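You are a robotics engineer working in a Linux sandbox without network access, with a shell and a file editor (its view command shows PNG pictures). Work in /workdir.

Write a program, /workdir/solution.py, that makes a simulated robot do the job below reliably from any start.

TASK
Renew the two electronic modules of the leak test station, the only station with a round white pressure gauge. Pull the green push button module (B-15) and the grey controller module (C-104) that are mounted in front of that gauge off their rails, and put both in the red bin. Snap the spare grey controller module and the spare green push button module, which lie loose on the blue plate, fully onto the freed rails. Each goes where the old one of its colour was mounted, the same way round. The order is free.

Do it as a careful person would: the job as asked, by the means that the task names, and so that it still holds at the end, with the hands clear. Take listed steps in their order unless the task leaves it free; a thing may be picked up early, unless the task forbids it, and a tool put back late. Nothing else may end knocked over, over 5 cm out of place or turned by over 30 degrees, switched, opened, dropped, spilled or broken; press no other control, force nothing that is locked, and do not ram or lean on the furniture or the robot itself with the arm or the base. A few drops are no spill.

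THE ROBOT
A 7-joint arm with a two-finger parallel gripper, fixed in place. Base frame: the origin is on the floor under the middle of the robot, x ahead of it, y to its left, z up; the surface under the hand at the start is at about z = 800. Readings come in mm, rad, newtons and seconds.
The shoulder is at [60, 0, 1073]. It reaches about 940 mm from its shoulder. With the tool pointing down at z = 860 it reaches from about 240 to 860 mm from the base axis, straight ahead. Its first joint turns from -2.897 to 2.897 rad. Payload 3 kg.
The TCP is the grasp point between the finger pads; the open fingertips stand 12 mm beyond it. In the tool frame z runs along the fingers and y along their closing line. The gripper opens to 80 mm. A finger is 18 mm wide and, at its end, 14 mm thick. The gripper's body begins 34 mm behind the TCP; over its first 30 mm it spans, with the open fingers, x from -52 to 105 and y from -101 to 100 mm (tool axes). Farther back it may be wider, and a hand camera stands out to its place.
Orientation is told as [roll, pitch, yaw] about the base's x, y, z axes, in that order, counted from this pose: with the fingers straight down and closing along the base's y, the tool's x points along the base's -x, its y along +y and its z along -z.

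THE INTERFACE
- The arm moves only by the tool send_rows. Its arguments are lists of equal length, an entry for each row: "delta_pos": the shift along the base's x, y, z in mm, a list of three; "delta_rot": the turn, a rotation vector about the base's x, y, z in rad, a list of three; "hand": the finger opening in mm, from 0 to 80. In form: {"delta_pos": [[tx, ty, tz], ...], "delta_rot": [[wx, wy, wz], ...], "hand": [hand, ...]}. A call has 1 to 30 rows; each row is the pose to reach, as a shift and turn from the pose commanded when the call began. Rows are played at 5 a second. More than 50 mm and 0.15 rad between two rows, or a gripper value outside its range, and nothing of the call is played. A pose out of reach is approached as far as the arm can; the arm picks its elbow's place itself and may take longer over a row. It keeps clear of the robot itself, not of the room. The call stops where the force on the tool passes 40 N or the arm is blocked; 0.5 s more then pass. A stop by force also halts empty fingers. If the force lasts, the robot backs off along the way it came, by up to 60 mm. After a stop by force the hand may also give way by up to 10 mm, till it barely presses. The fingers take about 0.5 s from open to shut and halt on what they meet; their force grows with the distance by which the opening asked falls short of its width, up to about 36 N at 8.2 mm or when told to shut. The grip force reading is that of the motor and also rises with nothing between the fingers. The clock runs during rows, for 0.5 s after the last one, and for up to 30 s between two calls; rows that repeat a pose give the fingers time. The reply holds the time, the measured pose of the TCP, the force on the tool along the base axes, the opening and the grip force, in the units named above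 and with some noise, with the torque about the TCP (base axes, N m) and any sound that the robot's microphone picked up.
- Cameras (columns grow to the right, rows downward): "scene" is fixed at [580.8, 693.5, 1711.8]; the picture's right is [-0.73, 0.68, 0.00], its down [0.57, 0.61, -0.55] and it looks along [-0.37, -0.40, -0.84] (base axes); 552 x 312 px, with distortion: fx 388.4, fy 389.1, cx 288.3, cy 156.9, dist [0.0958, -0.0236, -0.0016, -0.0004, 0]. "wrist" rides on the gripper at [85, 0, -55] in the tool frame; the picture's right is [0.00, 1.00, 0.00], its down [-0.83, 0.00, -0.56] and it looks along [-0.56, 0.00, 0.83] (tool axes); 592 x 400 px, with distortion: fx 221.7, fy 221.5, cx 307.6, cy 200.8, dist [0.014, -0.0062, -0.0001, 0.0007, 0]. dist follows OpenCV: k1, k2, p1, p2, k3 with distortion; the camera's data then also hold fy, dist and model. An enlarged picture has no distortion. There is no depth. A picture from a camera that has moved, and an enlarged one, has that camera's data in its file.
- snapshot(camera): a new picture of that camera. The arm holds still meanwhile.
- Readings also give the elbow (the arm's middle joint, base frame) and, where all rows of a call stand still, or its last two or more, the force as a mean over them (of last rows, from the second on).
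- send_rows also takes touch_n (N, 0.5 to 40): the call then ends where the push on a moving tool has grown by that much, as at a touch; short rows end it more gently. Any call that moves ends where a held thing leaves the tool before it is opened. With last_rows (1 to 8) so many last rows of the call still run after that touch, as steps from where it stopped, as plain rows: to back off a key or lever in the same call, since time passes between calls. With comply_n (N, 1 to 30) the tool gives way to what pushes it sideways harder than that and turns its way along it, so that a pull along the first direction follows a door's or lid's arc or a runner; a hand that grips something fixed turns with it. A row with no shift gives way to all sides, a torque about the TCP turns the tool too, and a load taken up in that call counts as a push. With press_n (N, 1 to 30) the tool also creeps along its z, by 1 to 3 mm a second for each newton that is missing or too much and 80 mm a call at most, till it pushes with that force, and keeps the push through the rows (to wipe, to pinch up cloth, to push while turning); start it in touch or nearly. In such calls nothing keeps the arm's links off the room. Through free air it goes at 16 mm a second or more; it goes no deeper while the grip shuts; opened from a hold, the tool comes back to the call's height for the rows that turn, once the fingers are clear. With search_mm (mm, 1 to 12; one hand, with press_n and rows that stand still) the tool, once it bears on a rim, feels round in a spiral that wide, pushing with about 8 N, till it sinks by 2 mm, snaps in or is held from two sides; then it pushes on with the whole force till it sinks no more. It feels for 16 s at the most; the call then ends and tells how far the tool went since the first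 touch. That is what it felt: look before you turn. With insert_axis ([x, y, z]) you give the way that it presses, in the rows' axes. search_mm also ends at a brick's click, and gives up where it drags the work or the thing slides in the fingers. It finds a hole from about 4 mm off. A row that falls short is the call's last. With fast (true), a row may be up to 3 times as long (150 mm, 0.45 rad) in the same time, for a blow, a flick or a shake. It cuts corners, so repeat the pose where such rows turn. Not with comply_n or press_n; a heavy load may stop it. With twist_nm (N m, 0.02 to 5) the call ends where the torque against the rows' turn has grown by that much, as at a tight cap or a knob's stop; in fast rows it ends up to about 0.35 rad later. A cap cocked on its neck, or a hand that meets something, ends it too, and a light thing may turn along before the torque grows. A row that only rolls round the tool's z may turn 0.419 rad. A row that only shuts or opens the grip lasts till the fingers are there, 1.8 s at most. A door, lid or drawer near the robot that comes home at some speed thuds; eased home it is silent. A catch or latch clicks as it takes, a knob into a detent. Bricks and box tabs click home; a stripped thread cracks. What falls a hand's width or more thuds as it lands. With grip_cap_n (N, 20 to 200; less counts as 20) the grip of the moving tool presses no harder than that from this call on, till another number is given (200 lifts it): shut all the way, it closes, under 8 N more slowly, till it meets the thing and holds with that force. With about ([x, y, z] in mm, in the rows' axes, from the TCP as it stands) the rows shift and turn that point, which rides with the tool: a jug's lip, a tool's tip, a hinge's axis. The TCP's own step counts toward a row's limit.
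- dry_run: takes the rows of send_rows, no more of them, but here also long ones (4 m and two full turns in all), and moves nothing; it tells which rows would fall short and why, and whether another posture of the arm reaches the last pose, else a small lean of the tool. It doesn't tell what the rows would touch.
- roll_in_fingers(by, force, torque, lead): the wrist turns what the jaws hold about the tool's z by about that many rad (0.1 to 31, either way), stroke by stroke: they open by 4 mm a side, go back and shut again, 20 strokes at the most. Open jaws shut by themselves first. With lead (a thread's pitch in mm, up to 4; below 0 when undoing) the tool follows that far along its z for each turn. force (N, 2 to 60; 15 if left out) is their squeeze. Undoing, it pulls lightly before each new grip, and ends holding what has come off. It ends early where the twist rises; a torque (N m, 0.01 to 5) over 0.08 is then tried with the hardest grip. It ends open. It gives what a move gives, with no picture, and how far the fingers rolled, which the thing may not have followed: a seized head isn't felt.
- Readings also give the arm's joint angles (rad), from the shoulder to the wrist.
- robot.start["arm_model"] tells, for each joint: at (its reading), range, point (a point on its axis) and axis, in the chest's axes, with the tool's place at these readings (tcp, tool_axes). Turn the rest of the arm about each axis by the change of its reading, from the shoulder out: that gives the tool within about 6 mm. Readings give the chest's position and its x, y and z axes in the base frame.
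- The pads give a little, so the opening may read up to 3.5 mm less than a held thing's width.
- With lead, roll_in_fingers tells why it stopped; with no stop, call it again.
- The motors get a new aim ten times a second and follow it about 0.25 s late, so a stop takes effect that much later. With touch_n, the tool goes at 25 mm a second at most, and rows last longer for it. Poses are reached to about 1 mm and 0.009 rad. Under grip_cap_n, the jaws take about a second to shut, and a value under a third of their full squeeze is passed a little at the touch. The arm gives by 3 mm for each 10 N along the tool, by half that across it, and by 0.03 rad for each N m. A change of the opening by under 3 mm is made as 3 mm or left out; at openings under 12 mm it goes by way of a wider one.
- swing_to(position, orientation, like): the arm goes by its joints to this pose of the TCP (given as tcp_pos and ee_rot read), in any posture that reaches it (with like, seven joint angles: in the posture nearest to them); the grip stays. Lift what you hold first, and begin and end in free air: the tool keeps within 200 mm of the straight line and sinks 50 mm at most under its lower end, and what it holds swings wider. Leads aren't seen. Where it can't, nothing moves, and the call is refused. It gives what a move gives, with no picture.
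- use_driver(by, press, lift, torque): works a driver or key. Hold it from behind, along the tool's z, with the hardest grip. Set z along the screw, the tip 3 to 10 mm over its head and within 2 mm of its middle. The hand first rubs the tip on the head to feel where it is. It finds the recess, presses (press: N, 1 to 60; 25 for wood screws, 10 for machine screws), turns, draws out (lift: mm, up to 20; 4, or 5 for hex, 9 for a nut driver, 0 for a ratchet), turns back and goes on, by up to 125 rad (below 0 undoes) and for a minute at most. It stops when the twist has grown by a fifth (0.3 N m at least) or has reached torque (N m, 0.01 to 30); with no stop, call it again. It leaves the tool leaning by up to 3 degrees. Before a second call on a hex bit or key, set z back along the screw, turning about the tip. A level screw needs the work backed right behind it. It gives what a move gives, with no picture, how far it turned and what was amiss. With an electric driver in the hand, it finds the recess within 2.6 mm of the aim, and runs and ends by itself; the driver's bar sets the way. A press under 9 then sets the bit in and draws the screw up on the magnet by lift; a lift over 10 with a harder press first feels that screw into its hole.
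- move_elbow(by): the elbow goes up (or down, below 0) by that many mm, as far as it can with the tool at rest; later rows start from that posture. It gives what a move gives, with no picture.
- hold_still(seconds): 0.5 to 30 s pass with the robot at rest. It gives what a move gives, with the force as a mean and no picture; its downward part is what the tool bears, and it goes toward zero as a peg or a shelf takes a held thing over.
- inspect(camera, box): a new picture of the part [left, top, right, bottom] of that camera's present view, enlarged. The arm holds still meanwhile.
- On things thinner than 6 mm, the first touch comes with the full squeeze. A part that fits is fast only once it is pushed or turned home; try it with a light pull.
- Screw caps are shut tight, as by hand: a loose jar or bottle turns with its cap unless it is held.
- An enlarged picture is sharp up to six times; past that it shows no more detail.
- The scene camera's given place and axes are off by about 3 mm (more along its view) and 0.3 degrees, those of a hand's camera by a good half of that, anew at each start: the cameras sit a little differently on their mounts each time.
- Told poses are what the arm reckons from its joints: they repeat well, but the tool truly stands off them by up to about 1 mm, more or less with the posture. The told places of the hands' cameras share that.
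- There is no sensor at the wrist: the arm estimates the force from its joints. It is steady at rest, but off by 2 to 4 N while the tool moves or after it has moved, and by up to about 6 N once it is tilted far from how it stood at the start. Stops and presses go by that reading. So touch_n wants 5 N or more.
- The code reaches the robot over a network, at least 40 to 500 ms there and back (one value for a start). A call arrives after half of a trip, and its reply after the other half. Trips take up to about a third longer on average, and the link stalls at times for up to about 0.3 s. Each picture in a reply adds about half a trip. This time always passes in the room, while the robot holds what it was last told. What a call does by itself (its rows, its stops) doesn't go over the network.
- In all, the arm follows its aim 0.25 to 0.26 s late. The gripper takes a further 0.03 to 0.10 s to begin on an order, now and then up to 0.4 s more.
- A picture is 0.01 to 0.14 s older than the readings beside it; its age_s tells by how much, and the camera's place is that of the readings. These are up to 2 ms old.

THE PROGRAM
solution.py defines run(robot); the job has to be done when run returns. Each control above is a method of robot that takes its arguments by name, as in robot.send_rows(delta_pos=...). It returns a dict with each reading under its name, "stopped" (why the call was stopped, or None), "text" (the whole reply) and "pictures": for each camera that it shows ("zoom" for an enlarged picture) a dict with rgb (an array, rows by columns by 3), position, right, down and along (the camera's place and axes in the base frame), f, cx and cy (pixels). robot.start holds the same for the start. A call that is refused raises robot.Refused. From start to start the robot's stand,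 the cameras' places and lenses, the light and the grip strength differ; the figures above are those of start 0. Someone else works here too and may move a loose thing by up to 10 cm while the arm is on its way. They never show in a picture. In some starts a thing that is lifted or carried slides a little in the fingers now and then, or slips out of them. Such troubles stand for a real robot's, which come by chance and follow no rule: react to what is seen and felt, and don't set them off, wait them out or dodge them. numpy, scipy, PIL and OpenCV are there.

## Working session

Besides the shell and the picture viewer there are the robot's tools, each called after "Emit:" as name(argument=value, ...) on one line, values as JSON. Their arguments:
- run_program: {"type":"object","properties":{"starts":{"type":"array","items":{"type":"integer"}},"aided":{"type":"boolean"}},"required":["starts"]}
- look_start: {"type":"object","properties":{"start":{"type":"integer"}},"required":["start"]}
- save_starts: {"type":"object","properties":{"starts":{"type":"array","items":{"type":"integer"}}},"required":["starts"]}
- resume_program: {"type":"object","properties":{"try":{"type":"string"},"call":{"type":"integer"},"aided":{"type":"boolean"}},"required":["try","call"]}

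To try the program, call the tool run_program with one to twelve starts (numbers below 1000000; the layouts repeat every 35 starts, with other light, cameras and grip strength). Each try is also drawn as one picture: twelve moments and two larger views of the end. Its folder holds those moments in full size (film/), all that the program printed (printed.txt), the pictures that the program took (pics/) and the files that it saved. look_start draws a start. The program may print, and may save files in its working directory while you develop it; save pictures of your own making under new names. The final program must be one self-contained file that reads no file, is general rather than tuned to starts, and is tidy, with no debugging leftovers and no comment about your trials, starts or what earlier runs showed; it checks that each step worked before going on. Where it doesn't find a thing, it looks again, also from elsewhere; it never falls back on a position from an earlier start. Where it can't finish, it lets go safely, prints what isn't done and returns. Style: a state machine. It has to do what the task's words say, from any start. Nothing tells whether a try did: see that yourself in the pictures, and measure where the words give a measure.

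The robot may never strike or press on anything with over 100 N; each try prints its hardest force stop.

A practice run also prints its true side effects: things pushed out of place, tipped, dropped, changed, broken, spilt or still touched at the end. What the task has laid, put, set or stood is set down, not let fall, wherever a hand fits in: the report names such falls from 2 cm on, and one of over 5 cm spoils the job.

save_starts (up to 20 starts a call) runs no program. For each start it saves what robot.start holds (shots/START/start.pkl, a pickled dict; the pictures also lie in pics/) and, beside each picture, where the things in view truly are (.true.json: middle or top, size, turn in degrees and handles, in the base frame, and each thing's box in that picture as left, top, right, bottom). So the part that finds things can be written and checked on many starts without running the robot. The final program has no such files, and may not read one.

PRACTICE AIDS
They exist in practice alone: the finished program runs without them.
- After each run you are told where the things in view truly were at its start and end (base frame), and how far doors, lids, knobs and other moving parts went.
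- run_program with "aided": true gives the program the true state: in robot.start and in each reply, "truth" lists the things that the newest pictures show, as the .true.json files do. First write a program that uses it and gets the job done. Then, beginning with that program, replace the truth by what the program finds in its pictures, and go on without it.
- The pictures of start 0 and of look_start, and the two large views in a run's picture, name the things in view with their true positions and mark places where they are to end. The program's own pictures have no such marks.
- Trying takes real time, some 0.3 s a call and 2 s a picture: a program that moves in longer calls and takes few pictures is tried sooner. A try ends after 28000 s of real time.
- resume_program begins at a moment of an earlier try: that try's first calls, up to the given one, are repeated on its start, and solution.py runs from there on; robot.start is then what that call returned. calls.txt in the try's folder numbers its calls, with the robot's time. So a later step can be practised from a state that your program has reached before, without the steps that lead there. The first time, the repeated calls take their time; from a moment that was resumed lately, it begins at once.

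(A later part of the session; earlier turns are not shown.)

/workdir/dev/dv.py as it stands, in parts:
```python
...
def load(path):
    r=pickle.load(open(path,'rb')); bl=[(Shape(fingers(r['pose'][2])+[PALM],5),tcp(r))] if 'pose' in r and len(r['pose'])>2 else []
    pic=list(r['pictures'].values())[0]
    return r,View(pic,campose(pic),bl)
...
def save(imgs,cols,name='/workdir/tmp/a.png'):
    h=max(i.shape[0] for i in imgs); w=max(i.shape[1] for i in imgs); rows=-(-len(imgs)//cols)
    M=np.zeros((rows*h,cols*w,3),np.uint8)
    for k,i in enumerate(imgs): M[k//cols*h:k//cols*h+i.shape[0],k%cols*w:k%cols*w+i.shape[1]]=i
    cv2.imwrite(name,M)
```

```bash
cd /workdir; tail -32 runs/041_start157/calls.txt | tr '\n' ';'; ls runs/041_start157/pics/*.png | tail -14; python3 - <<'E'
from PIL import Image
import glob
fs=sorted(glob.glob('runs/041_start157/pics/*.png'))[-9:]
W,H=560,380
im=Image.new('RGB',(3*W,3*H))
for i,f in enumerate(fs):
    a=Image.open(f).convert('RGB'); a.thumbnail((W,H)); im.paste(a,((i%3)*W,(i//3)*H))
im.save('tmp/a.png')
E
```

```text
62 177.3 s send_rows;63 179.1 s send_rows;64 181.0 s send_rows;65 183.1 s send_rows;66 187.3 s send_rows;67 187.7 s inspect;68 188.6 s inspect;69 192.0 s send_rows;70 192.4 s inspect;71 225.2 s send_rows;72 225.6 s inspect;73 229.6 s send_rows;74 230.0 s inspect;75 256.3 s send_rows;76 256.7 s inspect;77 280.8 s send_rows;78 281.2 s inspect;79 285.2 s send_rows;80 285.6 s inspect;81 319.6 s send_rows;82 320.1 s inspect;83 324.0 s send_rows;84 324.5 s inspect;85 358.2 s send_rows;86 358.7 s inspect;87 391.4 s send_rows;88 391.8 s inspect;89 423.8 s send_rows;90 425.5 s send_rows;91 427.4 s send_rows;92 430.6 s send_rows;93 432.4 s move_elbow;runs/041_start157/pics/072_zoom.png
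runs/041_start157/pics/076_zoom.png
runs/041_start157/pics/085_zoom.png
runs/041_start157/pics/086_zoom.png
runs/041_start157/pics/088_zoom.png
runs/041_start157/pics/091_zoom.png
runs/041_start157/pics/093_zoom.png
runs/041_start157/pics/096_zoom.png
runs/041_start157/pics/099_zoom.png
runs/041_start157/pics/101_zoom.png
runs/041_start157/pics/104_zoom.png
runs/041_start157/pics/106_zoom.png
runs/041_start157/pics/109_zoom.png
runs/041_start157/pics/112_zoom.png
```

View /workdir/tmp/a.png

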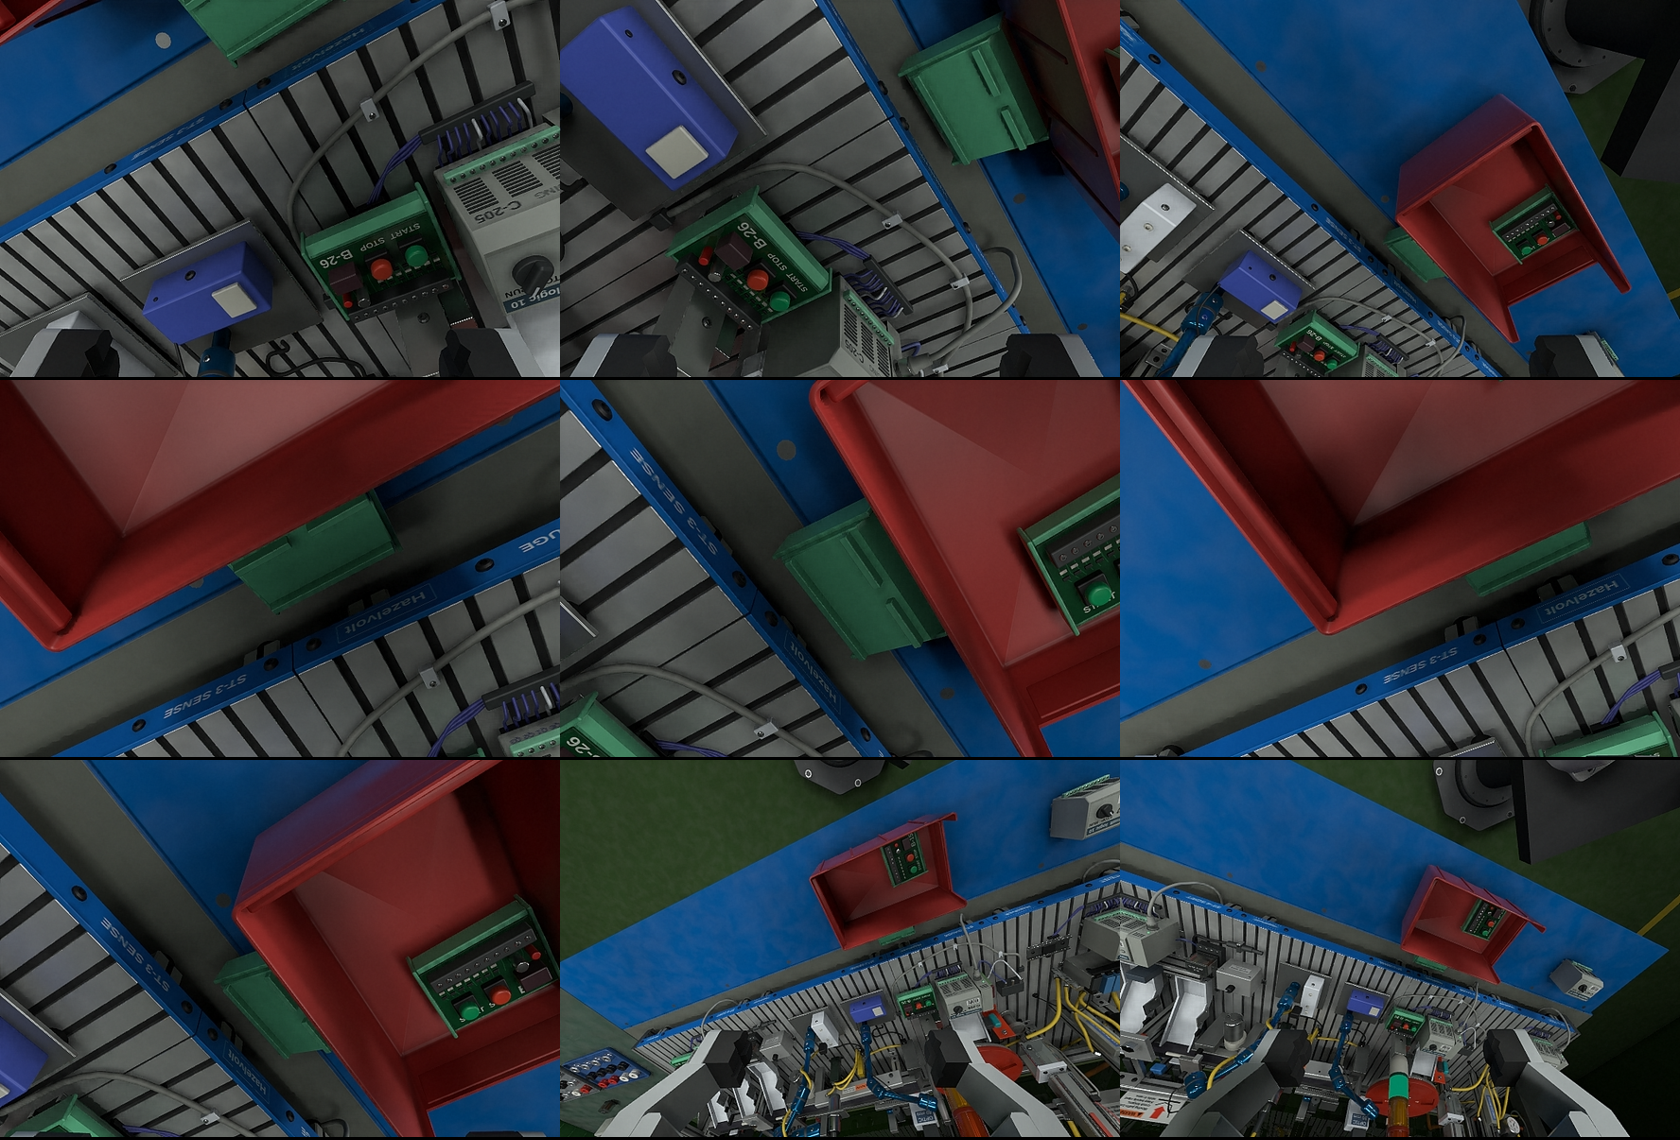

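```bash
cd /workdir; sed -n 40,66p runs/041_start157/calls.txt | tr '\n' ';'; echo; python3 - <<'E'
from PIL import Image
import glob, json
fs=sorted(glob.glob('runs/041_start157/pics/*.png'))[-18:-9]
W,H=560,380
im=Image.new('RGB',(3*W,3*H))
for i,f in enumerate(fs):
    a=Image.open(f).convert('RGB'); a.thumbnail((W,H)); im.paste(a,((i%3)*W,(i//3)*H))
    j=json.load(open(f[:-3]+'json'))
    print(f[-12:], j.get('position'))
im.save('tmp/a.png')
E
```

```text
40 129.8 s send_rows;41 131.7 s send_rows;42 134.9 s send_rows;43 137.2 s send_rows;44 137.6 s inspect;45 140.2 s inspect;46 141.3 s dry_run;47 145.7 s send_rows;48 146.1 s inspect;49 149.7 s send_rows;50 150.1 s inspect;51 152.0 s send_rows;52 153.3 s send_rows;53 154.7 s send_rows;54 158.2 s send_rows;55 159.5 s send_rows;56 161.4 s send_rows;57 161.9 s inspect;58 164.9 s send_rows;59 168.3 s send_rows;60 168.7 s inspect;61 174.1 s send_rows;62 177.3 s send_rows;63 179.1 s send_rows;64 181.0 s send_rows;65 183.1 s send_rows;66 187.3 s send_rows;
057_zoom.png [291.4, 248.7, 1131.1]
058_zoom.png [291.4, 248.7, 1131.0]
062_zoom.png [285.8, 350.7, 974.8]
064_zoom.png [286.1, 349.7, 927.5]
072_zoom.png [286.2, 350.1, 882.0]
076_zoom.png [409.1, 569.9, 1036.3]
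085_zoom.png [100.6, 318.3, 1291.4]
086_zoom.png [100.7, 318.3, 1291.4]
088_zoom.png [348.2, 68.5, 1260.2]
```

View /workdir/tmp/a.png

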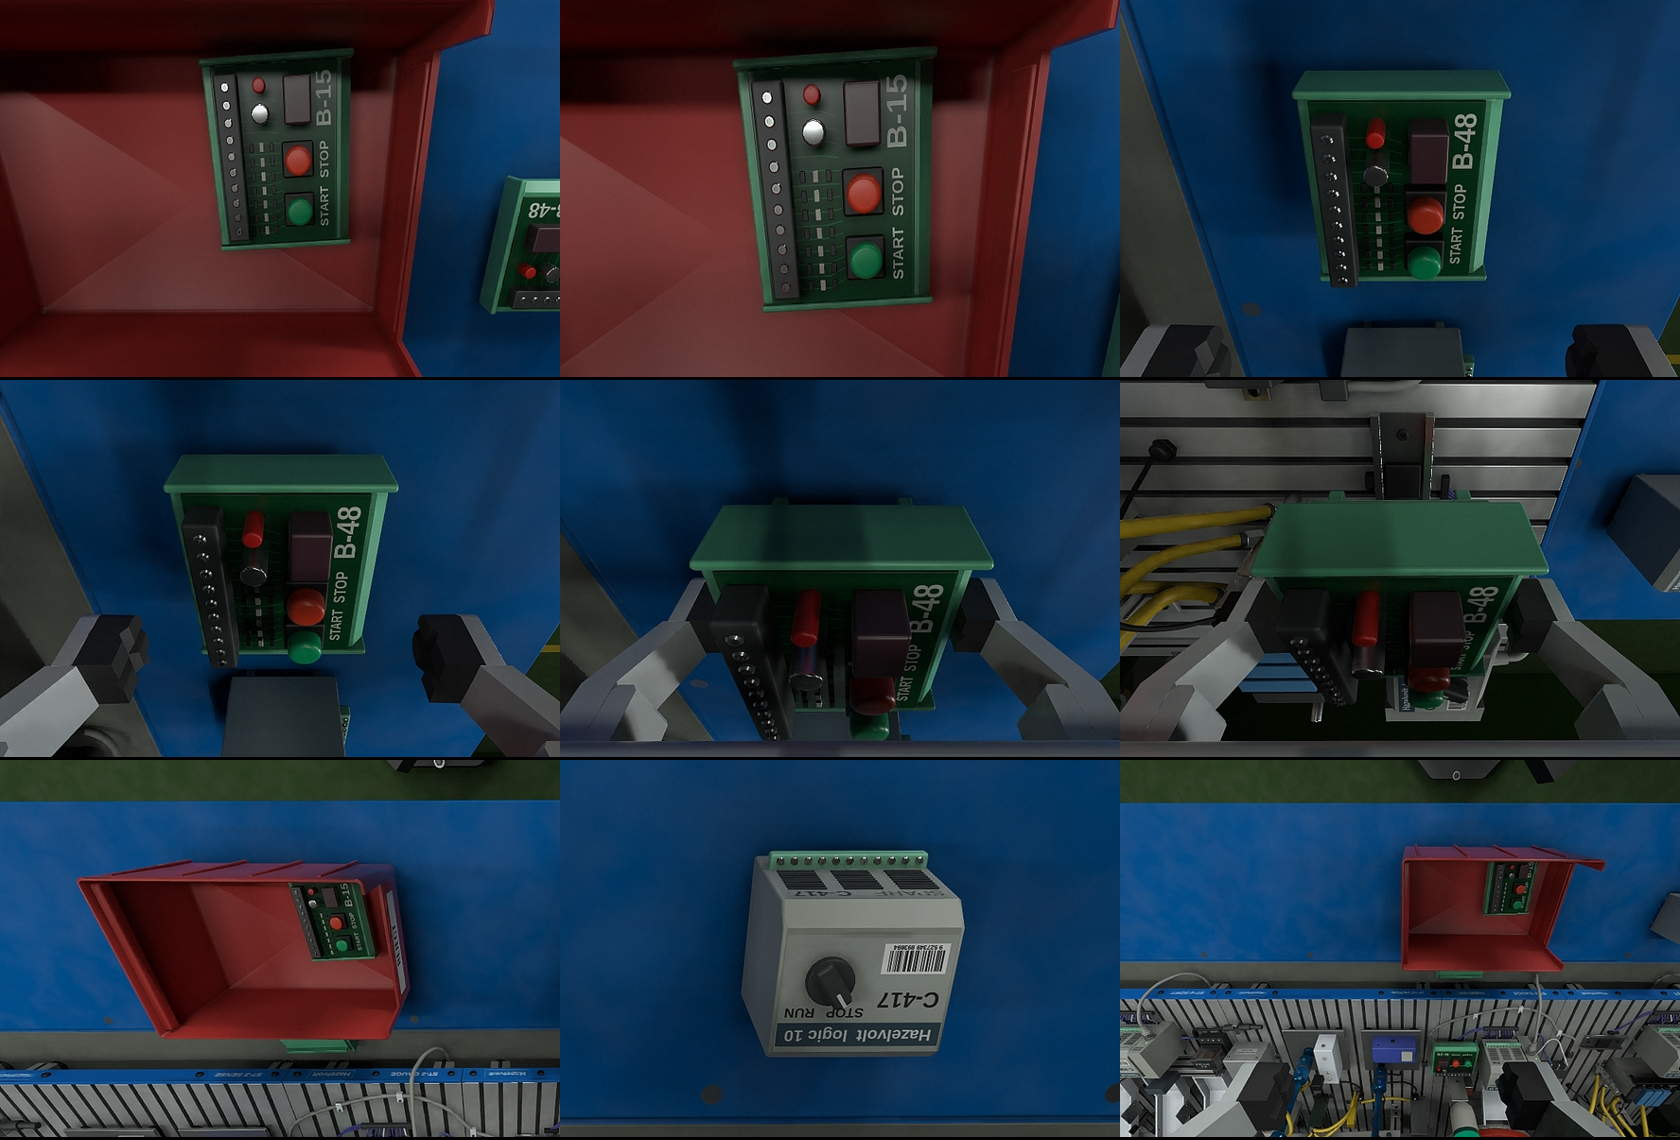

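```bash
cd /workdir; cat dev/p2_models.py; cat dev/p5_plan.py; cat dev/dv.py; cat runs/041_start157/pics/076_zoom.json
```

```text
# ---------------------------------------------------------------- models
# A module's axes: z up from its feet, x to its back, y along its rail.

GREEN, BOARD, LIME = (45, 84, 64), (6, 32, 15), (5, 75, 42)
RED, BIN_RED, PLUM = (108, 22, 13), (66, 5, 4), (42, 27, 30)
DARK, GREY, WHITE, BAND = (31, 32, 31), (82, 85, 82), (125, 126, 123), (28, 43, 52)


def feet(colour, inner, reach):
    """The ribs that clasp the rail."""
    return [box(colour, (-inner - 4.8, -inner), (-reach, reach), (0, 5.7)),
            box(colour, (inner, inner + 4.8), (-reach, -5.3), (0, 5.7)),
            box(colour, (inner, inner + 4.8), (5.3, reach), (0, 5.7))]


BUTTON_MODULE = Shape([
    Prism(GREEN, [(-28, 5.7), (28, 5.7), (35.6, 15.6), (35.6, 30.9), (32.6, 31.6), (-30.4, 31.6),
                  (-35.6, 26.7), (-35.6, 15.6)], 1, -40.1, 40.1),
    *[box(GREEN, (-36.2, 36.2), (side * 40.1, side * 43), (9.8, 32.9)) for side in (-1, 1)],
    box(BOARD, (-28.3, 31.5), (-40.1, 40.1), (31.6, 33)),
    box(DARK, (18.7, 29.6), (-35.8, 35.8), (33, 43.4)),
    box(PLUM, (-15.5, -2.4), (-33.8, -15.2), (33, 45.9)),
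    *[box(DARK, (-16.5, -1.3), (y - 7.6, y + 7.6), (33, 38.8)) for y in (0, 22.9)],
    rod(RED, -8.9, 0, 6.7, (38.8, 46.3)),
    rod(LIME, -8.9, 22.9, 6.7, (38.8, 46.3)),
    rod(DARK, 8.5, -20, 4.2, (33, 49.1)),
    rod(RED, 8.5, -31, 3.1, (33, 45)),
    *feet(GREEN, 18.4, 40)])

CONTROLLER = Shape([
    Prism(GREY, [(-32, 5.7), (32, 5.7), (32, 76), (27.3, 81.7), (-23.9, 81.7), (-32, 71.8)], 1, -34.7, 34.7),
    box(BAND, (14.7, 24.7), (-33, 33), (81.7, 81.8)),
    box(WHITE, (-17.9, -5.6), (5.3, 30.8), (81.7, 81.8)),
    rod(DARK, -3.9, -14.8, 9.4, (81.7, 86.5)),
    box(GREEN, (-37.7, -32), (-32, 32), (21.8, 28.7)),
    *feet(GREY, 18.8, 33)])

BIN_FLOOR = 4
BIN = Shape([
    box(BIN_RED, (-70.5, 70.5), (-113, 113), (0, BIN_FLOOR)),
    *[Prism(BIN_RED, [(side * 68, 0), (side * 70.5, 0), (side * 75, 125), (side * 72.5, 125)], 1, -116, 116)
      for side in (-1, 1)],
    Prism(BIN_RED, [(-110.5, 0), (-113, 0), (-117.5, 125), (-115, 125)], 0, -72.5, 72.5),
    Prism(BIN_RED, [(110.5, 0), (113, 0), (115.5, 65), (113, 65)], 0, -70.5, 70.5),
    *[box(BIN_RED, (side * 62, side * 72.5), (113.5, 117), (65, 125)) for side in (-1, 1)],
    box(BIN_RED, (-69, 69), (-114, -105), (109, 117))], spacing=4)


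# Room that the station's fittings take up, from between the mounts and in the mounts' axes.
WIDE = (-1200, 1200)
FITTINGS = Shape([
    Prism(GREY, [(77, 0), (135, 96), (400, 96), (400, 0)], 1, *WIDE),       # air hoses
    box(GREY, (160, 400), WIDE, (0, 250)),                                  # gauge and test head
    box(GREY, (50, 400), (-31, 400), (0, 72)),                              # valves
    box(GREY, (-55, 50), (82, 110), (0, 78)),                               # power unit
    box(GREY, (60, 400), (-175, -105), (0, 22)),                            # terminal box
    box(GREY, (-20, 400), (-1200, -175), (0, 90))], spacing=15)             # next station


def slab(x, z):
    """A long stretch of furniture."""
    return Shape([box(GREY, x, WIDE, z)], spacing=15)


def fingers(opening):
    parts = []
    for side in (-1, 1):
        pad, plate, back, base, knee, elbow = side * (opening / 2 + np.array([.2, 9, 14.4, 11.7, 15.4, 26]))
        parts += [box(DARK, (-9.3, 9.3), (pad, plate), (-4.8, 10)),
                  box(WHITE, (-9.3, 9.3), (plate, back), (-4.8, 10)),
                  Prism(WHITE, [(plate, -4.8), (back, -4.8), (elbow, -20.5), (knee, -20.5)], 0, -9.3, 9.3),
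                  box(WHITE, (-10.3, 10.3), (base, elbow), (-36, -23.5))]
    return parts


PALM = box(WHITE, (-21, 21), (-101, 101), (-105, -34))
WRIST = [Prism(DARK, [(76, -63), (96, -50), (110, -70), (90, -84)], 1, -18, 18),
         box(DARK, (21, 90), (-8, 8), (-95, -72)),
         box(DARK, (-52, -21), (-20, 20), (-82, -46)),
         box(WHITE, (-50, 50), (-50, 50), (-260, -105))]


def hand(opening):
    return Shape(fingers(opening) + [PALM] + WRIST, spacing=5)


# ---------------------------------------------------------------- planning

ACROSS = facing(np.pi / 2)      # the tool's axes on an upright module that is held by its front and back
PAD = 3                         # from the TCP on to the middle of the pads
UPRIGHT = .45                   # the most that a module may lean and still be taken that way
MARGIN = 4                      # room that the hand keeps to other things
RESTS = [turn(np.pi / 2 * axis) for axis in (0 * X, X, -X, Y, -Y, 2 * X)]
BODY = Shape([PALM] + WRIST + [box(WHITE, (-105, 105), (-105, 105), (-300, -185))], 6)
Pinch = namedtuple('Pinch', 'axis width spots')
Grasp = namedtuple('Grasp', 'cost tool square width')   # tool poses in the module's axes, before and after closing


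def yawed(rotations, count):
    return [turn(Z * 2 * np.pi * k / count) @ R for R in rotations for k in range(count)]


def tilt(R):
    """How far a thing with these axes is from standing upright."""
    return np.arccos(np.clip(R[2, 2], -1, 1))


def nearest_rest(R):
    """The way of lying on a face that a thing with these axes is nearest to."""
    return min(RESTS, key=lambda rest: tilt(R @ rest.T))


def lean_of(R):
    return np.pi - tilt(R)


def opening_for(width):
    return min(OPEN, width + 20)


class Kind:
    """One kind of module: its model, how it can be held, and where it is mounted."""

    def __init__(self, name, shape, hold, pinches):
        self.name, self.shape, self.pinches = name, shape, pinches
        self.hold = Pose(ACROSS, hold)      # the tool's pose on the module for mounting
        self.mount = None

    def grasps(self, pose, askew):
        """The ways of taking such a module from above, plainest first; with askew, also with the pads not flat on."""
        squares = [(-1, self.hold, self.pinches[0].width)] if tilt(pose.R) < UPRIGHT else []
        down = -pose.R[2]
        for pinch in self.pinches:
            if abs(down[pinch.axis]) > .65:
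                continue
            for spot, side, lean in itertools.product(pinch.spots, (1, -1), np.linspace(-.96, .96, 13)):
                y = side * np.eye(3)[pinch.axis]
                z = turn(lean * y) @ unit(down - y * (down @ y))
                tool = Pose(np.c_[np.cross(y, z), y, z], spot - PAD * z)
                cost = abs(lean) + level_distance(pose(spot), pose(self.shape.middle)) / 50 + (pinch.width < 50)
                squares.append((cost, tool, pinch.width))
        found = []
        for cost, tool, width in squares:
            x, y, z = tool.R.T
            level = np.clip(-np.arctan2(down @ y, down @ z), -.2, .2)
            found += [Grasp(cost + 4 * abs(roll - level), tool.turned(roll * x, tool(PAD * Z)), tool, width)
                      for roll in ((level, 0, -.18, -.09, .09, .18) if askew else (0,))]
        return sorted(found, key=lambda grasp: grasp.cost)

    def suits(self, grasp):
        """Whether the open fingers pass the module, and nothing but the pads touches it in this grasp."""
        held, tips = [(self.shape, grasp.square.inv)], Shape(fingers(opening_for(grasp.width)), 4)
        return (clearance(BODY, Pose(), held) > 4
                and clearance(Shape(fingers(grasp.width + 3), 4), Pose(), held) > 0
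                and all(clearance(tips, backed(grasp.tool, back), [(self.shape, Pose())]) > 1 for back in (0, 15, 30)))


def kinds():
    return [Kind('push button module', BUTTON_MODULE, (0, -10, 28),
                 [Pinch(0, 71, [(0, y, 23) for y in (-38, -26, -13, 0, 13, 26, 38)]),
                  Pinch(0, 46.5, [(0, -18, -2), (0, 18, -2), (0, -32, -4), (0, 32, -4)]),
                  Pinch(0, 4.8, [(-20.8, 0, -3), (20.8, -18, -3), (20.8, 18, -3)]),
                  Pinch(1, 71.5, [(24, 0, 45), (24, 0, 48)]),
                  Pinch(2, 43.5, [(24, 20, 21.7), (24, -30, 21.7)]),
                  Pinch(2, 33, [(-26.5, 0, 16.5), (-27.5, 36, 16.5), (-27.5, -38, 16.5)])]),
            Kind('controller module', CONTROLLER, (0, 0, 66),
                 [Pinch(0, 64, [(0, y, z) for y in (-19, 0, 19) for z in (12, 45, 63)]),
                  Pinch(1, 69.5, [(x, 0, z) for x in (-16, 0, 16) for z in (21, 42, 63)])])]


class Module:
    """An old module or a spare: where it is, and how far it has got."""

    def __init__(self, kind, old):
        self.kind, self.shape, self.old = kind, kind.shape, old
        self.name = f'{"old" if old else "spare"} {kind.name}'
        self.pose = None
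        self.loose, self.done = not old, False
        self.failed_tools = []      # tool poses in which it could not be gripped or set down

    @property
    def middle(self):
        return self.pose(self.shape.middle)

    def untried(self, tool):
        return not any(tool.near(failed, 12, .3) for failed in self.failed_tools)


def hand_fits(tool, width, obstacles, margin=MARGIN):
    """Whether the open hand can come to this pose along its fingers."""
    tips = Shape(fingers(opening_for(width)), 4)
    return wrist_allows(tool) and all(clearance(shape, backed(tool, back), obstacles) > margin
                                      for back in (0, 30, 70) for shape in (tips, BODY))


def release_poses(shape, in_hand, width, contents):
    """Tool poses, in the bin's axes, from which the load can be let go in it: low and level ones first.

    Places near the low front come first as well, which leaves room for the next thing behind.
    """
    walls = Shape(BIN.parts[1:], 4)
    obstacles = [(walls, Pose()), *contents]
    tips = Shape(fingers(opening_for(width)), 4)
    choices = []
    for yaw, pitch, roll in itertools.product((0, np.pi), np.arange(6) * .11, np.arange(-3, 4) * .11):
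        R = facing(yaw, (roll, pitch, 0))
        tipped = tilt(R @ in_hand.R @ nearest_rest(R @ in_hand.R).T)
        choices += [(tipped + .2 * lean_of(R) + yaw / 100 + lift / 25 + abs(x) / 400 - y / 300,
                     R @ in_hand.R, np.array([x, y, BIN_FLOOR + lift]))
                    for x in np.arange(-18, 19, 9) for y in np.arange(-64, 65, 8) for lift in (0, 10, 20, 35)]
    for _, R, spot in sorted(choices, key=lambda choice: choice[0]):
        pose = shape.stood(R, spot)
        tool = pose @ in_hand.inv
        if all(clearance(part, place.shifted(Z * rise), obstacles) > 4.5
               for rise in (0, 30, 60, 90) for part, place in ((BODY, tool), (tips, tool), (shape, pose))):
            yield tool


def grasp_plan(module, spots, obstacles, can_reach, margin):
    """How to take a loose module, as (grasp, pose to lay it in or None); None if there is no way.

    A spare that the hand cannot take as for mounting is laid down at the spots and taken anew, as seldom as can be.
    """
    kind = module.kind
    stops = [[kind.shape.stood(kind.mount.R @ R, spot) for spot in spots] for R in yawed(RESTS, 4)]
    suits = cache(kind.suits)

    @cache
    def grasps(pose):
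        return kind.grasps(pose, askew=pose is module.pose)

    @cache
    def has_room(pose, tool, width):
        return (module.untried(pose @ tool)
                and hand_fits(pose @ tool, width, obstacles, margin if pose is module.pose else MARGIN + 2))

    @cache
    def in_reach(pose, tool):
        return can_reach(backed(pose @ tool, 90), pose @ tool)

    def steps(pose, layings):
        if not layings:
            return [(grasp, None) for grasp in grasps(pose) if module.old or grasp.tool.near(kind.hold, 3, .06)]
        choices = []
        for grasp, poses in itertools.product(grasps(pose), stops):
            R = poses[0].R
            axes = R @ grasp.square.R
            if axes[2, 2] < -.54 and abs(axes[2, 1]) < .2 and tilt(R) < (layings - .5) * np.pi / 2:
                cost = grasp.cost + lean_of(axes) ** 2 + 3 * abs(R[2, 0]) - .6 * R[:, 0] @ kind.mount.R[:, 0]
                choices += [(cost + .2 * rank, grasp, stop) for rank, stop in enumerate(poses)]
        return [choice[1:] for choice in sorted(choices, key=lambda choice: choice[0])]

    @cache
    def plan(pose, layings):
        for grasp, stop in steps(pose, layings):
            ends = [(pose, grasp.tool)] + ([(stop, grasp.square)] if stop else [])
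            if (all(has_room(*end, grasp.width) for end in ends) and suits(grasp)
                    and (not stop or plan(stop, layings - 1)) and all(in_reach(*end) for end in ends)):
                return grasp, stop
        return None

    return next(filter(None, (plan(module.pose, layings) for layings in range(1 if module.old else 6))), None)
import pickle,glob,sys,time,json,os
sys.path.insert(0,'/workdir')
os.system('python3 /workdir/dev/build.py')
from prog import *
from mont import mont
np.set_printoptions(linewidth=200,suppress=True)
NAME={'B':'push button module','C':'controller module','bin':'reject bin'}
S={'B':BUTTON_MODULE,'C':CONTROLLER,'bin':BIN}
def campose(p): return Pose(np.c_[p['right'],p['down'],p['along']],p['position'])
def tcp(r): return Pose(r['pose'][1],r['pose'][0])
def load(path):
    r=pickle.load(open(path,'rb')); bl=[(Shape(fingers(r['pose'][2])+[PALM],5),tcp(r))] if 'pose' in r and len(r['pose'])>2 else []
    pic=list(r['pictures'].values())[0]
    return r,View(pic,campose(pic),bl)
def true_pose(t,k):
    R=turn(Z*np.radians(t['yaw']+(180 if k=='bin' else 90))); c=np.array(t['centre'],float)
    return Pose(R,c-R@{'B':[0,0,24.7],'C':[-2.9,0,40.8],'bin':[0,0,62.3]}[k])
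def nearest(r,k,p):
    return min([t for t in r['truth'] if t['name']==NAME[k]],key=lambda t:np.linalg.norm(np.array(t['centre'])-p))
def draw(shape,pose,view,up=1,img=None,col=(255,0,255)):
    pts,pixels,_=visible_edges(shape,pose,view); pixels=pixels[view.blocked_at(pts-view.pose.p)>1]
    if img is None: img=cv2.resize(view.rgb[:,:,::-1],None,fx=up,fy=up,interpolation=cv2.INTER_CUBIC)
    for u,v in np.round((pixels+.5)*up-.5).astype(int): img[v:v+(2 if up>1 else 1),u:u+(2 if up>1 else 1)]=col
    return img
def err(T,P,sh):
    d=T.inv@P; return (d(sh.middle)-sh.middle).round(1),np.degrees(rotation_vector(d.R)).round(1)
class Replay:
    """Gives an Arm as it stood at call n of a logged run."""
    def __init__(s,run): s.log=pickle.load(open('/workdir/runs/%s/log.pkl'%run,'rb')); s.start=s.log[0][2]
    def reply(s,n): return next(r for nm,kw,r in s.log[n::-1] if 'tcp_pos' in r)
    def pose(s,n):
        r=s.reply(n); return Pose(Rotation.from_euler('xyz',r['ee_rot']).as_matrix()@DOWN,r['tcp_pos'])
    def shift(s):
        if not hasattr(s,'_sh'):
            n=next(i for i,l in enumerate(s.log) if l[0]=='snapshot')
            class R: start=s.start; snapshot=staticmethod(lambda **k:s.log[n][2])
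            a=Arm(R); a.reply=s.reply(n); a.calibrate(); s._sh=a.camera.pose
        return s._sh
    def view(s,n,others=()):
        t=s.pose(n); return View(list(s.log[n][2]['pictures'].values())[0],t@s.shift(),[(Shape(fingers(s.reply(n)['gripper_width'])+[PALM],50),t),*others])
def save(imgs,cols,name='/workdir/tmp/a.png'):
    h=max(i.shape[0] for i in imgs); w=max(i.shape[1] for i in imgs); rows=-(-len(imgs)//cols)
    M=np.zeros((rows*h,cols*w,3),np.uint8)
    for k,i in enumerate(imgs): M[k//cols*h:k//cols*h+i.shape[0],k%cols*w:k%cols*w+i.shape[1]]=i
    cv2.imwrite(name,M)
{"position": [409.1, 569.9, 1036.3], "right": [-0.7038, -0.7104, 0.0031], "down": [-0.5866, 0.5837, 0.5614], "along": [-0.4006, 0.3933, -0.8276], "f": 307.8, "cx": 304.5, "cy": 123.0, "age_s": 0.046}
```

```bash
cd /workdir; cat dev/p1_geometry.py; sed -n 1,140p dev/p3_vision.py
```

```text
"""Renews the push button module and the controller module of the leak test station.

Things are found by laying simple solid models over the hand camera's pictures.
Lengths are in mm, angles in rad, forces in N.
"""
import itertools
from collections import Counter, namedtuple
from contextlib import suppress
from functools import cache

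import cv2
import numpy as np
from scipy.ndimage import gaussian_filter
from scipy.spatial.transform import Rotation

# ---------------------------------------------------------------- geometry

X, Y, Z = np.eye(3)


def turn(vector):
    return Rotation.from_rotvec(vector).as_matrix()


def rotation_vector(matrix):
    return Rotation.from_matrix(matrix).as_rotvec()


def unit(vector):
    return np.asarray(vector, float) / np.linalg.norm(vector)


def bearing(vector):
    return np.arctan2(vector[1], vector[0])


def level_distance(a, b):
    return np.linalg.norm((a - b)[:2])


def at_level(point, z):
    return np.array([point[0], point[1], z])


def distinct(things, alike, most=np.inf):
    """The first things of a list, leaving out those that are like an earlier one."""
    kept = []
    for thing in things:
        if len(kept) < most and not any(alike(thing, other) for other in kept):
            kept.append(thing)
    return kept


class Pose:
    """A rigid placement with rotation R and position p; calling it places points."""

    def __init__(self, R=np.eye(3), p=(0, 0, 0)):
        self.R, self.p = np.array(R, float), np.array(p, float)

    def __call__(self, points):
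        return np.asarray(points, float) @ self.R.T + self.p

    def __matmul__(self, other):
        return Pose(self.R @ other.R, self(other.p))

    @property
    def inv(self):
        return Pose(self.R.T, -self.p @ self.R)

    def shifted(self, shift):
        return Pose(self.R, self.p + shift)

    def turned(self, vector, about):
        R = turn(vector)
        return Pose(R @ self.R, R @ (self.p - about) + about)

    def near(self, other, distance, angle):
        return (np.linalg.norm(self.p - other.p) < distance
                and np.linalg.norm(rotation_vector(self.R @ other.R.T)) < angle)


class Prism:
    """A convex outline drawn out from low to high along one axis."""

    def __init__(self, colour, outline, axis, low, high):
        outline = np.array(outline, float)
        n = len(outline)
        sides = (np.roll(outline, -1, 0) - outline)[:, ::-1] * [1, -1]
        outward = np.sign(np.sum(sides * (outline - outline.mean(0)), 1))
        sides *= (outward / np.linalg.norm(sides, axis=1))[:, None]
        i = np.arange(n)
        j = (i + 1) % n
        self.colour = colour
        self.corners = np.r_[np.insert(outline, axis, low, 1), np.insert(outline, axis, high, 1)]
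        self.normals = np.r_[np.insert(sides, axis, 0, 1), [-np.eye(3)[axis], np.eye(3)[axis]]]
        self.offsets = (self.normals @ self.corners.T).max(1)
        self.edges = self.corners[np.r_[np.c_[i, j], np.c_[i, j] + n, np.c_[j, j + n]]]
        self.flanks = self.normals[np.r_[np.c_[i, [n] * n], np.c_[i, [n + 1] * n], np.c_[i, j]]]


def box(colour, x, y, z):
    return Prism(colour, [(x[0], y[0]), (x[1], y[0]), (x[1], y[1]), (x[0], y[1])], 2, *sorted(z))


def rod(colour, x, y, radius, z):
    angles = np.arange(14) * np.pi / 7
    return Prism(colour, np.c_[x + radius * np.cos(angles), y + radius * np.sin(angles)], 2, *z)


class Shape:
    """A rigid thing made of prisms, with points strung along its edges."""

    def __init__(self, parts, spacing=2.):
        self.parts, self.spacing = parts, spacing
        self.colours = np.array([part.colour for part in parts], float)
        self.corners, self.normals, self.offsets, edges, flanks = (
            np.concatenate([getattr(part, name) for part in parts])
            for name in ('corners', 'normals', 'offsets', 'edges', 'flanks'))
        self.firsts = np.cumsum([0] + [len(part.offsets) for part in parts[:-1]])
        self.middle = (self.corners.min(0) + self.corners.max(0)) / 2
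        self.radius = np.linalg.norm(self.corners - self.middle, axis=1).max()
        spans = edges[:, 1] - edges[:, 0]
        lengths = np.linalg.norm(spans, axis=1)
        counts = np.round(lengths / spacing).astype(int)
        edge = np.repeat(np.arange(len(edges)), counts)
        shares = np.concatenate([(np.arange(count) + .5) / count for count in counts if count])
        self.points = edges[edge, 0] + spans[edge] * shares[:, None]
        self.tangents = spans[edge] / lengths[edge, None]
        self.flanks = flanks[edge]

    def cast(self, origin, rays):
        """Where each ray first hits, in ray lengths (inf for a miss), and which part."""
        slope = np.float32(self.normals @ rays.T)
        slope[np.abs(slope) < 1e-7] = 1e-7
        t = np.float32(self.offsets - self.normals @ origin)[:, None] / slope
        enter = np.maximum.reduceat(np.where(slope < 0, t, -np.inf), self.firsts)
        leave = np.minimum.reduceat(np.where(slope > 0, t, np.inf), self.firsts)
        enter[(enter >= leave) | (enter <= 0)] = np.inf
        return enter.min(0), enter.argmin(0)

    def gap(self, points):
        """The least distance of the points from the shape; negative inside it."""
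        points = points[np.linalg.norm(points - self.middle, axis=1) < self.radius + 30]
        heights = self.normals @ points.T - self.offsets[:, None]
        return np.maximum.reduceat(heights, self.firsts).min(initial=30)

    def bottom(self, pose):
        return pose(self.corners)[:, 2].min()

    def stood(self, R, spot):
        """The pose with rotation R that has the shape's middle over the spot and its bottom on it."""
        pose = Pose(R, spot - R @ self.middle)
        return pose.shifted(Z * (spot[2] - self.bottom(pose)))


def clearance(shape, pose, others):
    """The least distance between a placed shape and some other (shape, pose) pairs."""
    least = np.inf
    for other, place in others:
        relative = place.inv @ pose
        least = min(least, other.gap(relative(shape.points)), shape.gap(relative.inv(other.points)))
    return least


# ---------------------------------------------------------------- vision

def tone(rgb):
    return np.log(np.float32(rgb) + 12)


class View:
    """A picture without distortion, its camera, and the (shape, pose) pairs that may hide things in it."""

    def __init__(self, picture, pose, blockers=()):
        self.pose, self.blockers = pose, list(blockers)
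        self.focus = np.array([picture['f'], picture.get('fy', picture['f'])], float)
        self.centre = np.array([picture['cx'], picture['cy']], float)
        self.rgb = np.ascontiguousarray(picture['rgb'])
        if 'dist' in picture:
            camera = np.r_[np.c_[np.diag(self.focus), self.centre], [Z]]
            self.rgb = cv2.undistort(self.rgb, camera, np.array(picture['dist'], float))
        self.size = np.array(self.rgb.shape[1::-1])

    def project(self, points):
        local = self.pose.inv(points)
        return local[..., :2] / np.maximum(local[..., 2:], 1) * self.focus + self.centre

    def rays(self, pixels):
        return np.insert((pixels - self.centre) / self.focus, 2, 1, -1) @ self.pose.R.T

    def at_height(self, pixels, z):
        rays = self.rays(pixels)
        return self.pose.p + rays * (z - self.pose.p[2]) / np.minimum(rays[..., 2:], -1e-3)

    def scale(self, points):
        """Millimetres per pixel at these points."""
        return self.pose.inv(points)[..., 2] / self.focus[0]

    def shows(self, points):
        pixels = self.project(points)
        return np.all((pixels > 4) & (pixels < self.size - 5), -1)

    def cast(self, shape, pose, rays):
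        return shape.cast(pose.inv(self.pose.p), rays @ pose.R)

    def blocked_at(self, rays):
        return np.min([np.full(len(rays), np.inf)] + [self.cast(*other, rays)[0] for other in self.blockers], 0)


def visible_edges(shape, pose, view):
    """The edge points in view: their places, their pixels and the edges' normals in the picture."""
    points = pose(shape.points)
    facing = np.einsum('nij,nj->ni', shape.flanks, shape.points - pose.inv(view.pose.p)) < 0
    sharp = np.sum(shape.flanks[:, 0] * shape.flanks[:, 1], 1) < .85
    keep = np.flatnonzero((facing[:, 0] ^ facing[:, 1] | facing[:, 0] & sharp) & view.shows(points))
    rays = points[keep] - view.pose.p
    keep = keep[view.cast(shape, pose, rays)[0] > 1 - .5 / np.linalg.norm(rays, axis=1)]
    pixels = view.project(points[keep])
    along = view.project(points[keep] + .1 * shape.tangents[keep] @ pose.R.T) - pixels
    return points[keep], pixels, along[:, ::-1] * [1, -1] / (np.linalg.norm(along, axis=1)[:, None] + 1e-9)


def match_edges(shape, pose, view, reach):
    """Seeks each model edge across itself; gives its points, their gradients, offsets in mm and weights."""
    points, pixels, normals = visible_edges(shape, pose, view)
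    free = view.blocked_at(points - view.pose.p) > 1
    points, pixels, normals = points[free], pixels[free], normals[free]
    if len(points) < 10:
        return np.zeros((0, 3)), np.zeros((0, 3)), np.zeros(0), np.zeros(0)
    scale = view.scale(points)
    across = .6 * normals / scale[:, None]
    (before, first), (after, second) = (view.cast(shape, pose, view.rays(pixels + side * across))
                                        for side in (-1, 1))
    expected = (tone(shape.colours[second]) - tone(shape.colours[first])) * np.isfinite(before + after)[:, None]
    contrast = np.linalg.norm(expected, axis=1)[:, None]

    pitch = max(reach / 8 / np.median(scale), .5)
    steps = np.arange(-13, 14) * pitch
    image = cv2.GaussianBlur(tone(view.rgb), (0, 0), max(.9 * pitch, .6))
    lines = pixels[:, None] + steps[:, None] * normals[:, None]
    profile = np.mean([cv2.remap(image, np.float32(lines + side * across[:, None, ::-1] * [1, -1]), None,
                                 cv2.INTER_LINEAR, borderMode=cv2.BORDER_REPLICATE) for side in (-1, 0, 1)], 0)
    change = profile[:, 2:] - profile[:, :-2]
    strength = np.where(contrast > .6, np.einsum('nkc,nc->nk', change, expected / (contrast + 1e-9)).clip(0),
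                        np.linalg.norm(change, axis=2))
    left, middle, right, steps = strength[:, :-2], strength[:, 1:-1], strength[:, 2:], steps[2:-2]
    merit = (middle >= left) * (middle > right) * np.sqrt(middle) * np.exp(-(steps / (8 * pitch)) ** 2)
    best = merit.argmax(1)
    a, b, c = (values[np.arange(len(best)), best] for values in (left, middle, right))
    offsets = (steps[best] + pitch * np.clip(.5 * (a - c) / (a - 2 * b + c - 1e-9), -.5, .5)) * scale
    weights = np.clip((b - .03) / .1, 0, 1) * (merit.max(1) > 0)
    local = view.pose.inv(points)
    gradients = np.c_[normals, -np.sum(normals * local[:, :2], 1) / local[:, 2]] @ view.pose.R.T
    return points, gradients, offsets, weights


ANY_WAY = np.eye(6)     # rows of shift and turn that a fit may combine
SHIFTING, STANDING = ANY_WAY[:3], ANY_WAY[[0, 1, 2, 5]]
SEEN, LIKELY, SURE = .52, .62, .72      # shares of matched edges
LEAST_SHOWN = .2                        # with less than this share of its edges in view, a shape's fit counts less


def fit(shape, pose, views, reaches=(4, 2.5, 1.5, 1, 1), freedom=ANY_WAY):
    """Moves the model's edges onto the pictures' edges; gives the pose and the share of edges matched."""
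    for reach in reaches:
        about = pose(shape.middle)
        points, gradients, offsets, weights = map(
            np.concatenate, zip(*(match_edges(shape, pose, view, reach) for view in views)))
        if len(points) < 30:
            return pose, 0.
        J = np.c_[gradients, np.cross(points - about, gradients) / shape.radius] @ freedom.T @ freedom
        misses = offsets
        for width in (1, .7, .5, .35, .3, .3):
            trust = weights / (1 + (misses / (width * reach)) ** 2) ** 2
            step = np.linalg.solve(J.T @ (J * trust[:, None]) + .5 * np.eye(6), J.T @ (offsets * trust))
            misses = offsets - J @ step
        pose = pose.turned(step[3:] / shape.radius, about).shifted(step[:3])
    matched = np.sum(weights * np.exp(-.5 * (misses / (.4 * reach)) ** 2))
    return pose, matched / max(len(points), LEAST_SHOWN * len(shape.points) * len(views))


TILE = 100


def likelihood(image, colour):
    """How likely a surface of this colour gives each pixel's tone, in any shade and with any sheen."""
    total = weights = 0
    for shade, (sheen, share) in itertools.product(np.linspace(-1, 1, 11), ((0, 6), (12, 2), (30, 1), (55, 1))):
        weight = share * np.exp(-.5 * (shade / .45) ** 2)
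        miss = image - tone(np.multiply(colour, np.exp(shade)) + sheen)
        total, weights = total + weight * np.exp(-.5 * np.sum(miss ** 2, 2) / .13 ** 2), weights + weight
    return total / weights / (2.5 * .13) ** 3


class Evidence:
    """Coarse maps of a view that tell how well a shape's colours and edges suit each place."""
    MARGIN = 64

    def __init__(self, shape, view, spots):
        self.shape, self.view = Shape(shape.parts, 2 * shape.spacing), view
        scale, ground = np.median(view.scale(spots)), np.min(spots, 0)[2]
        size = np.round(view.size / max(min(shape.radius / 22, 5) / scale, 1)).astype(int)
        self.cell = view.size / size
        self.area = self.cell.prod() * scale ** 2
```

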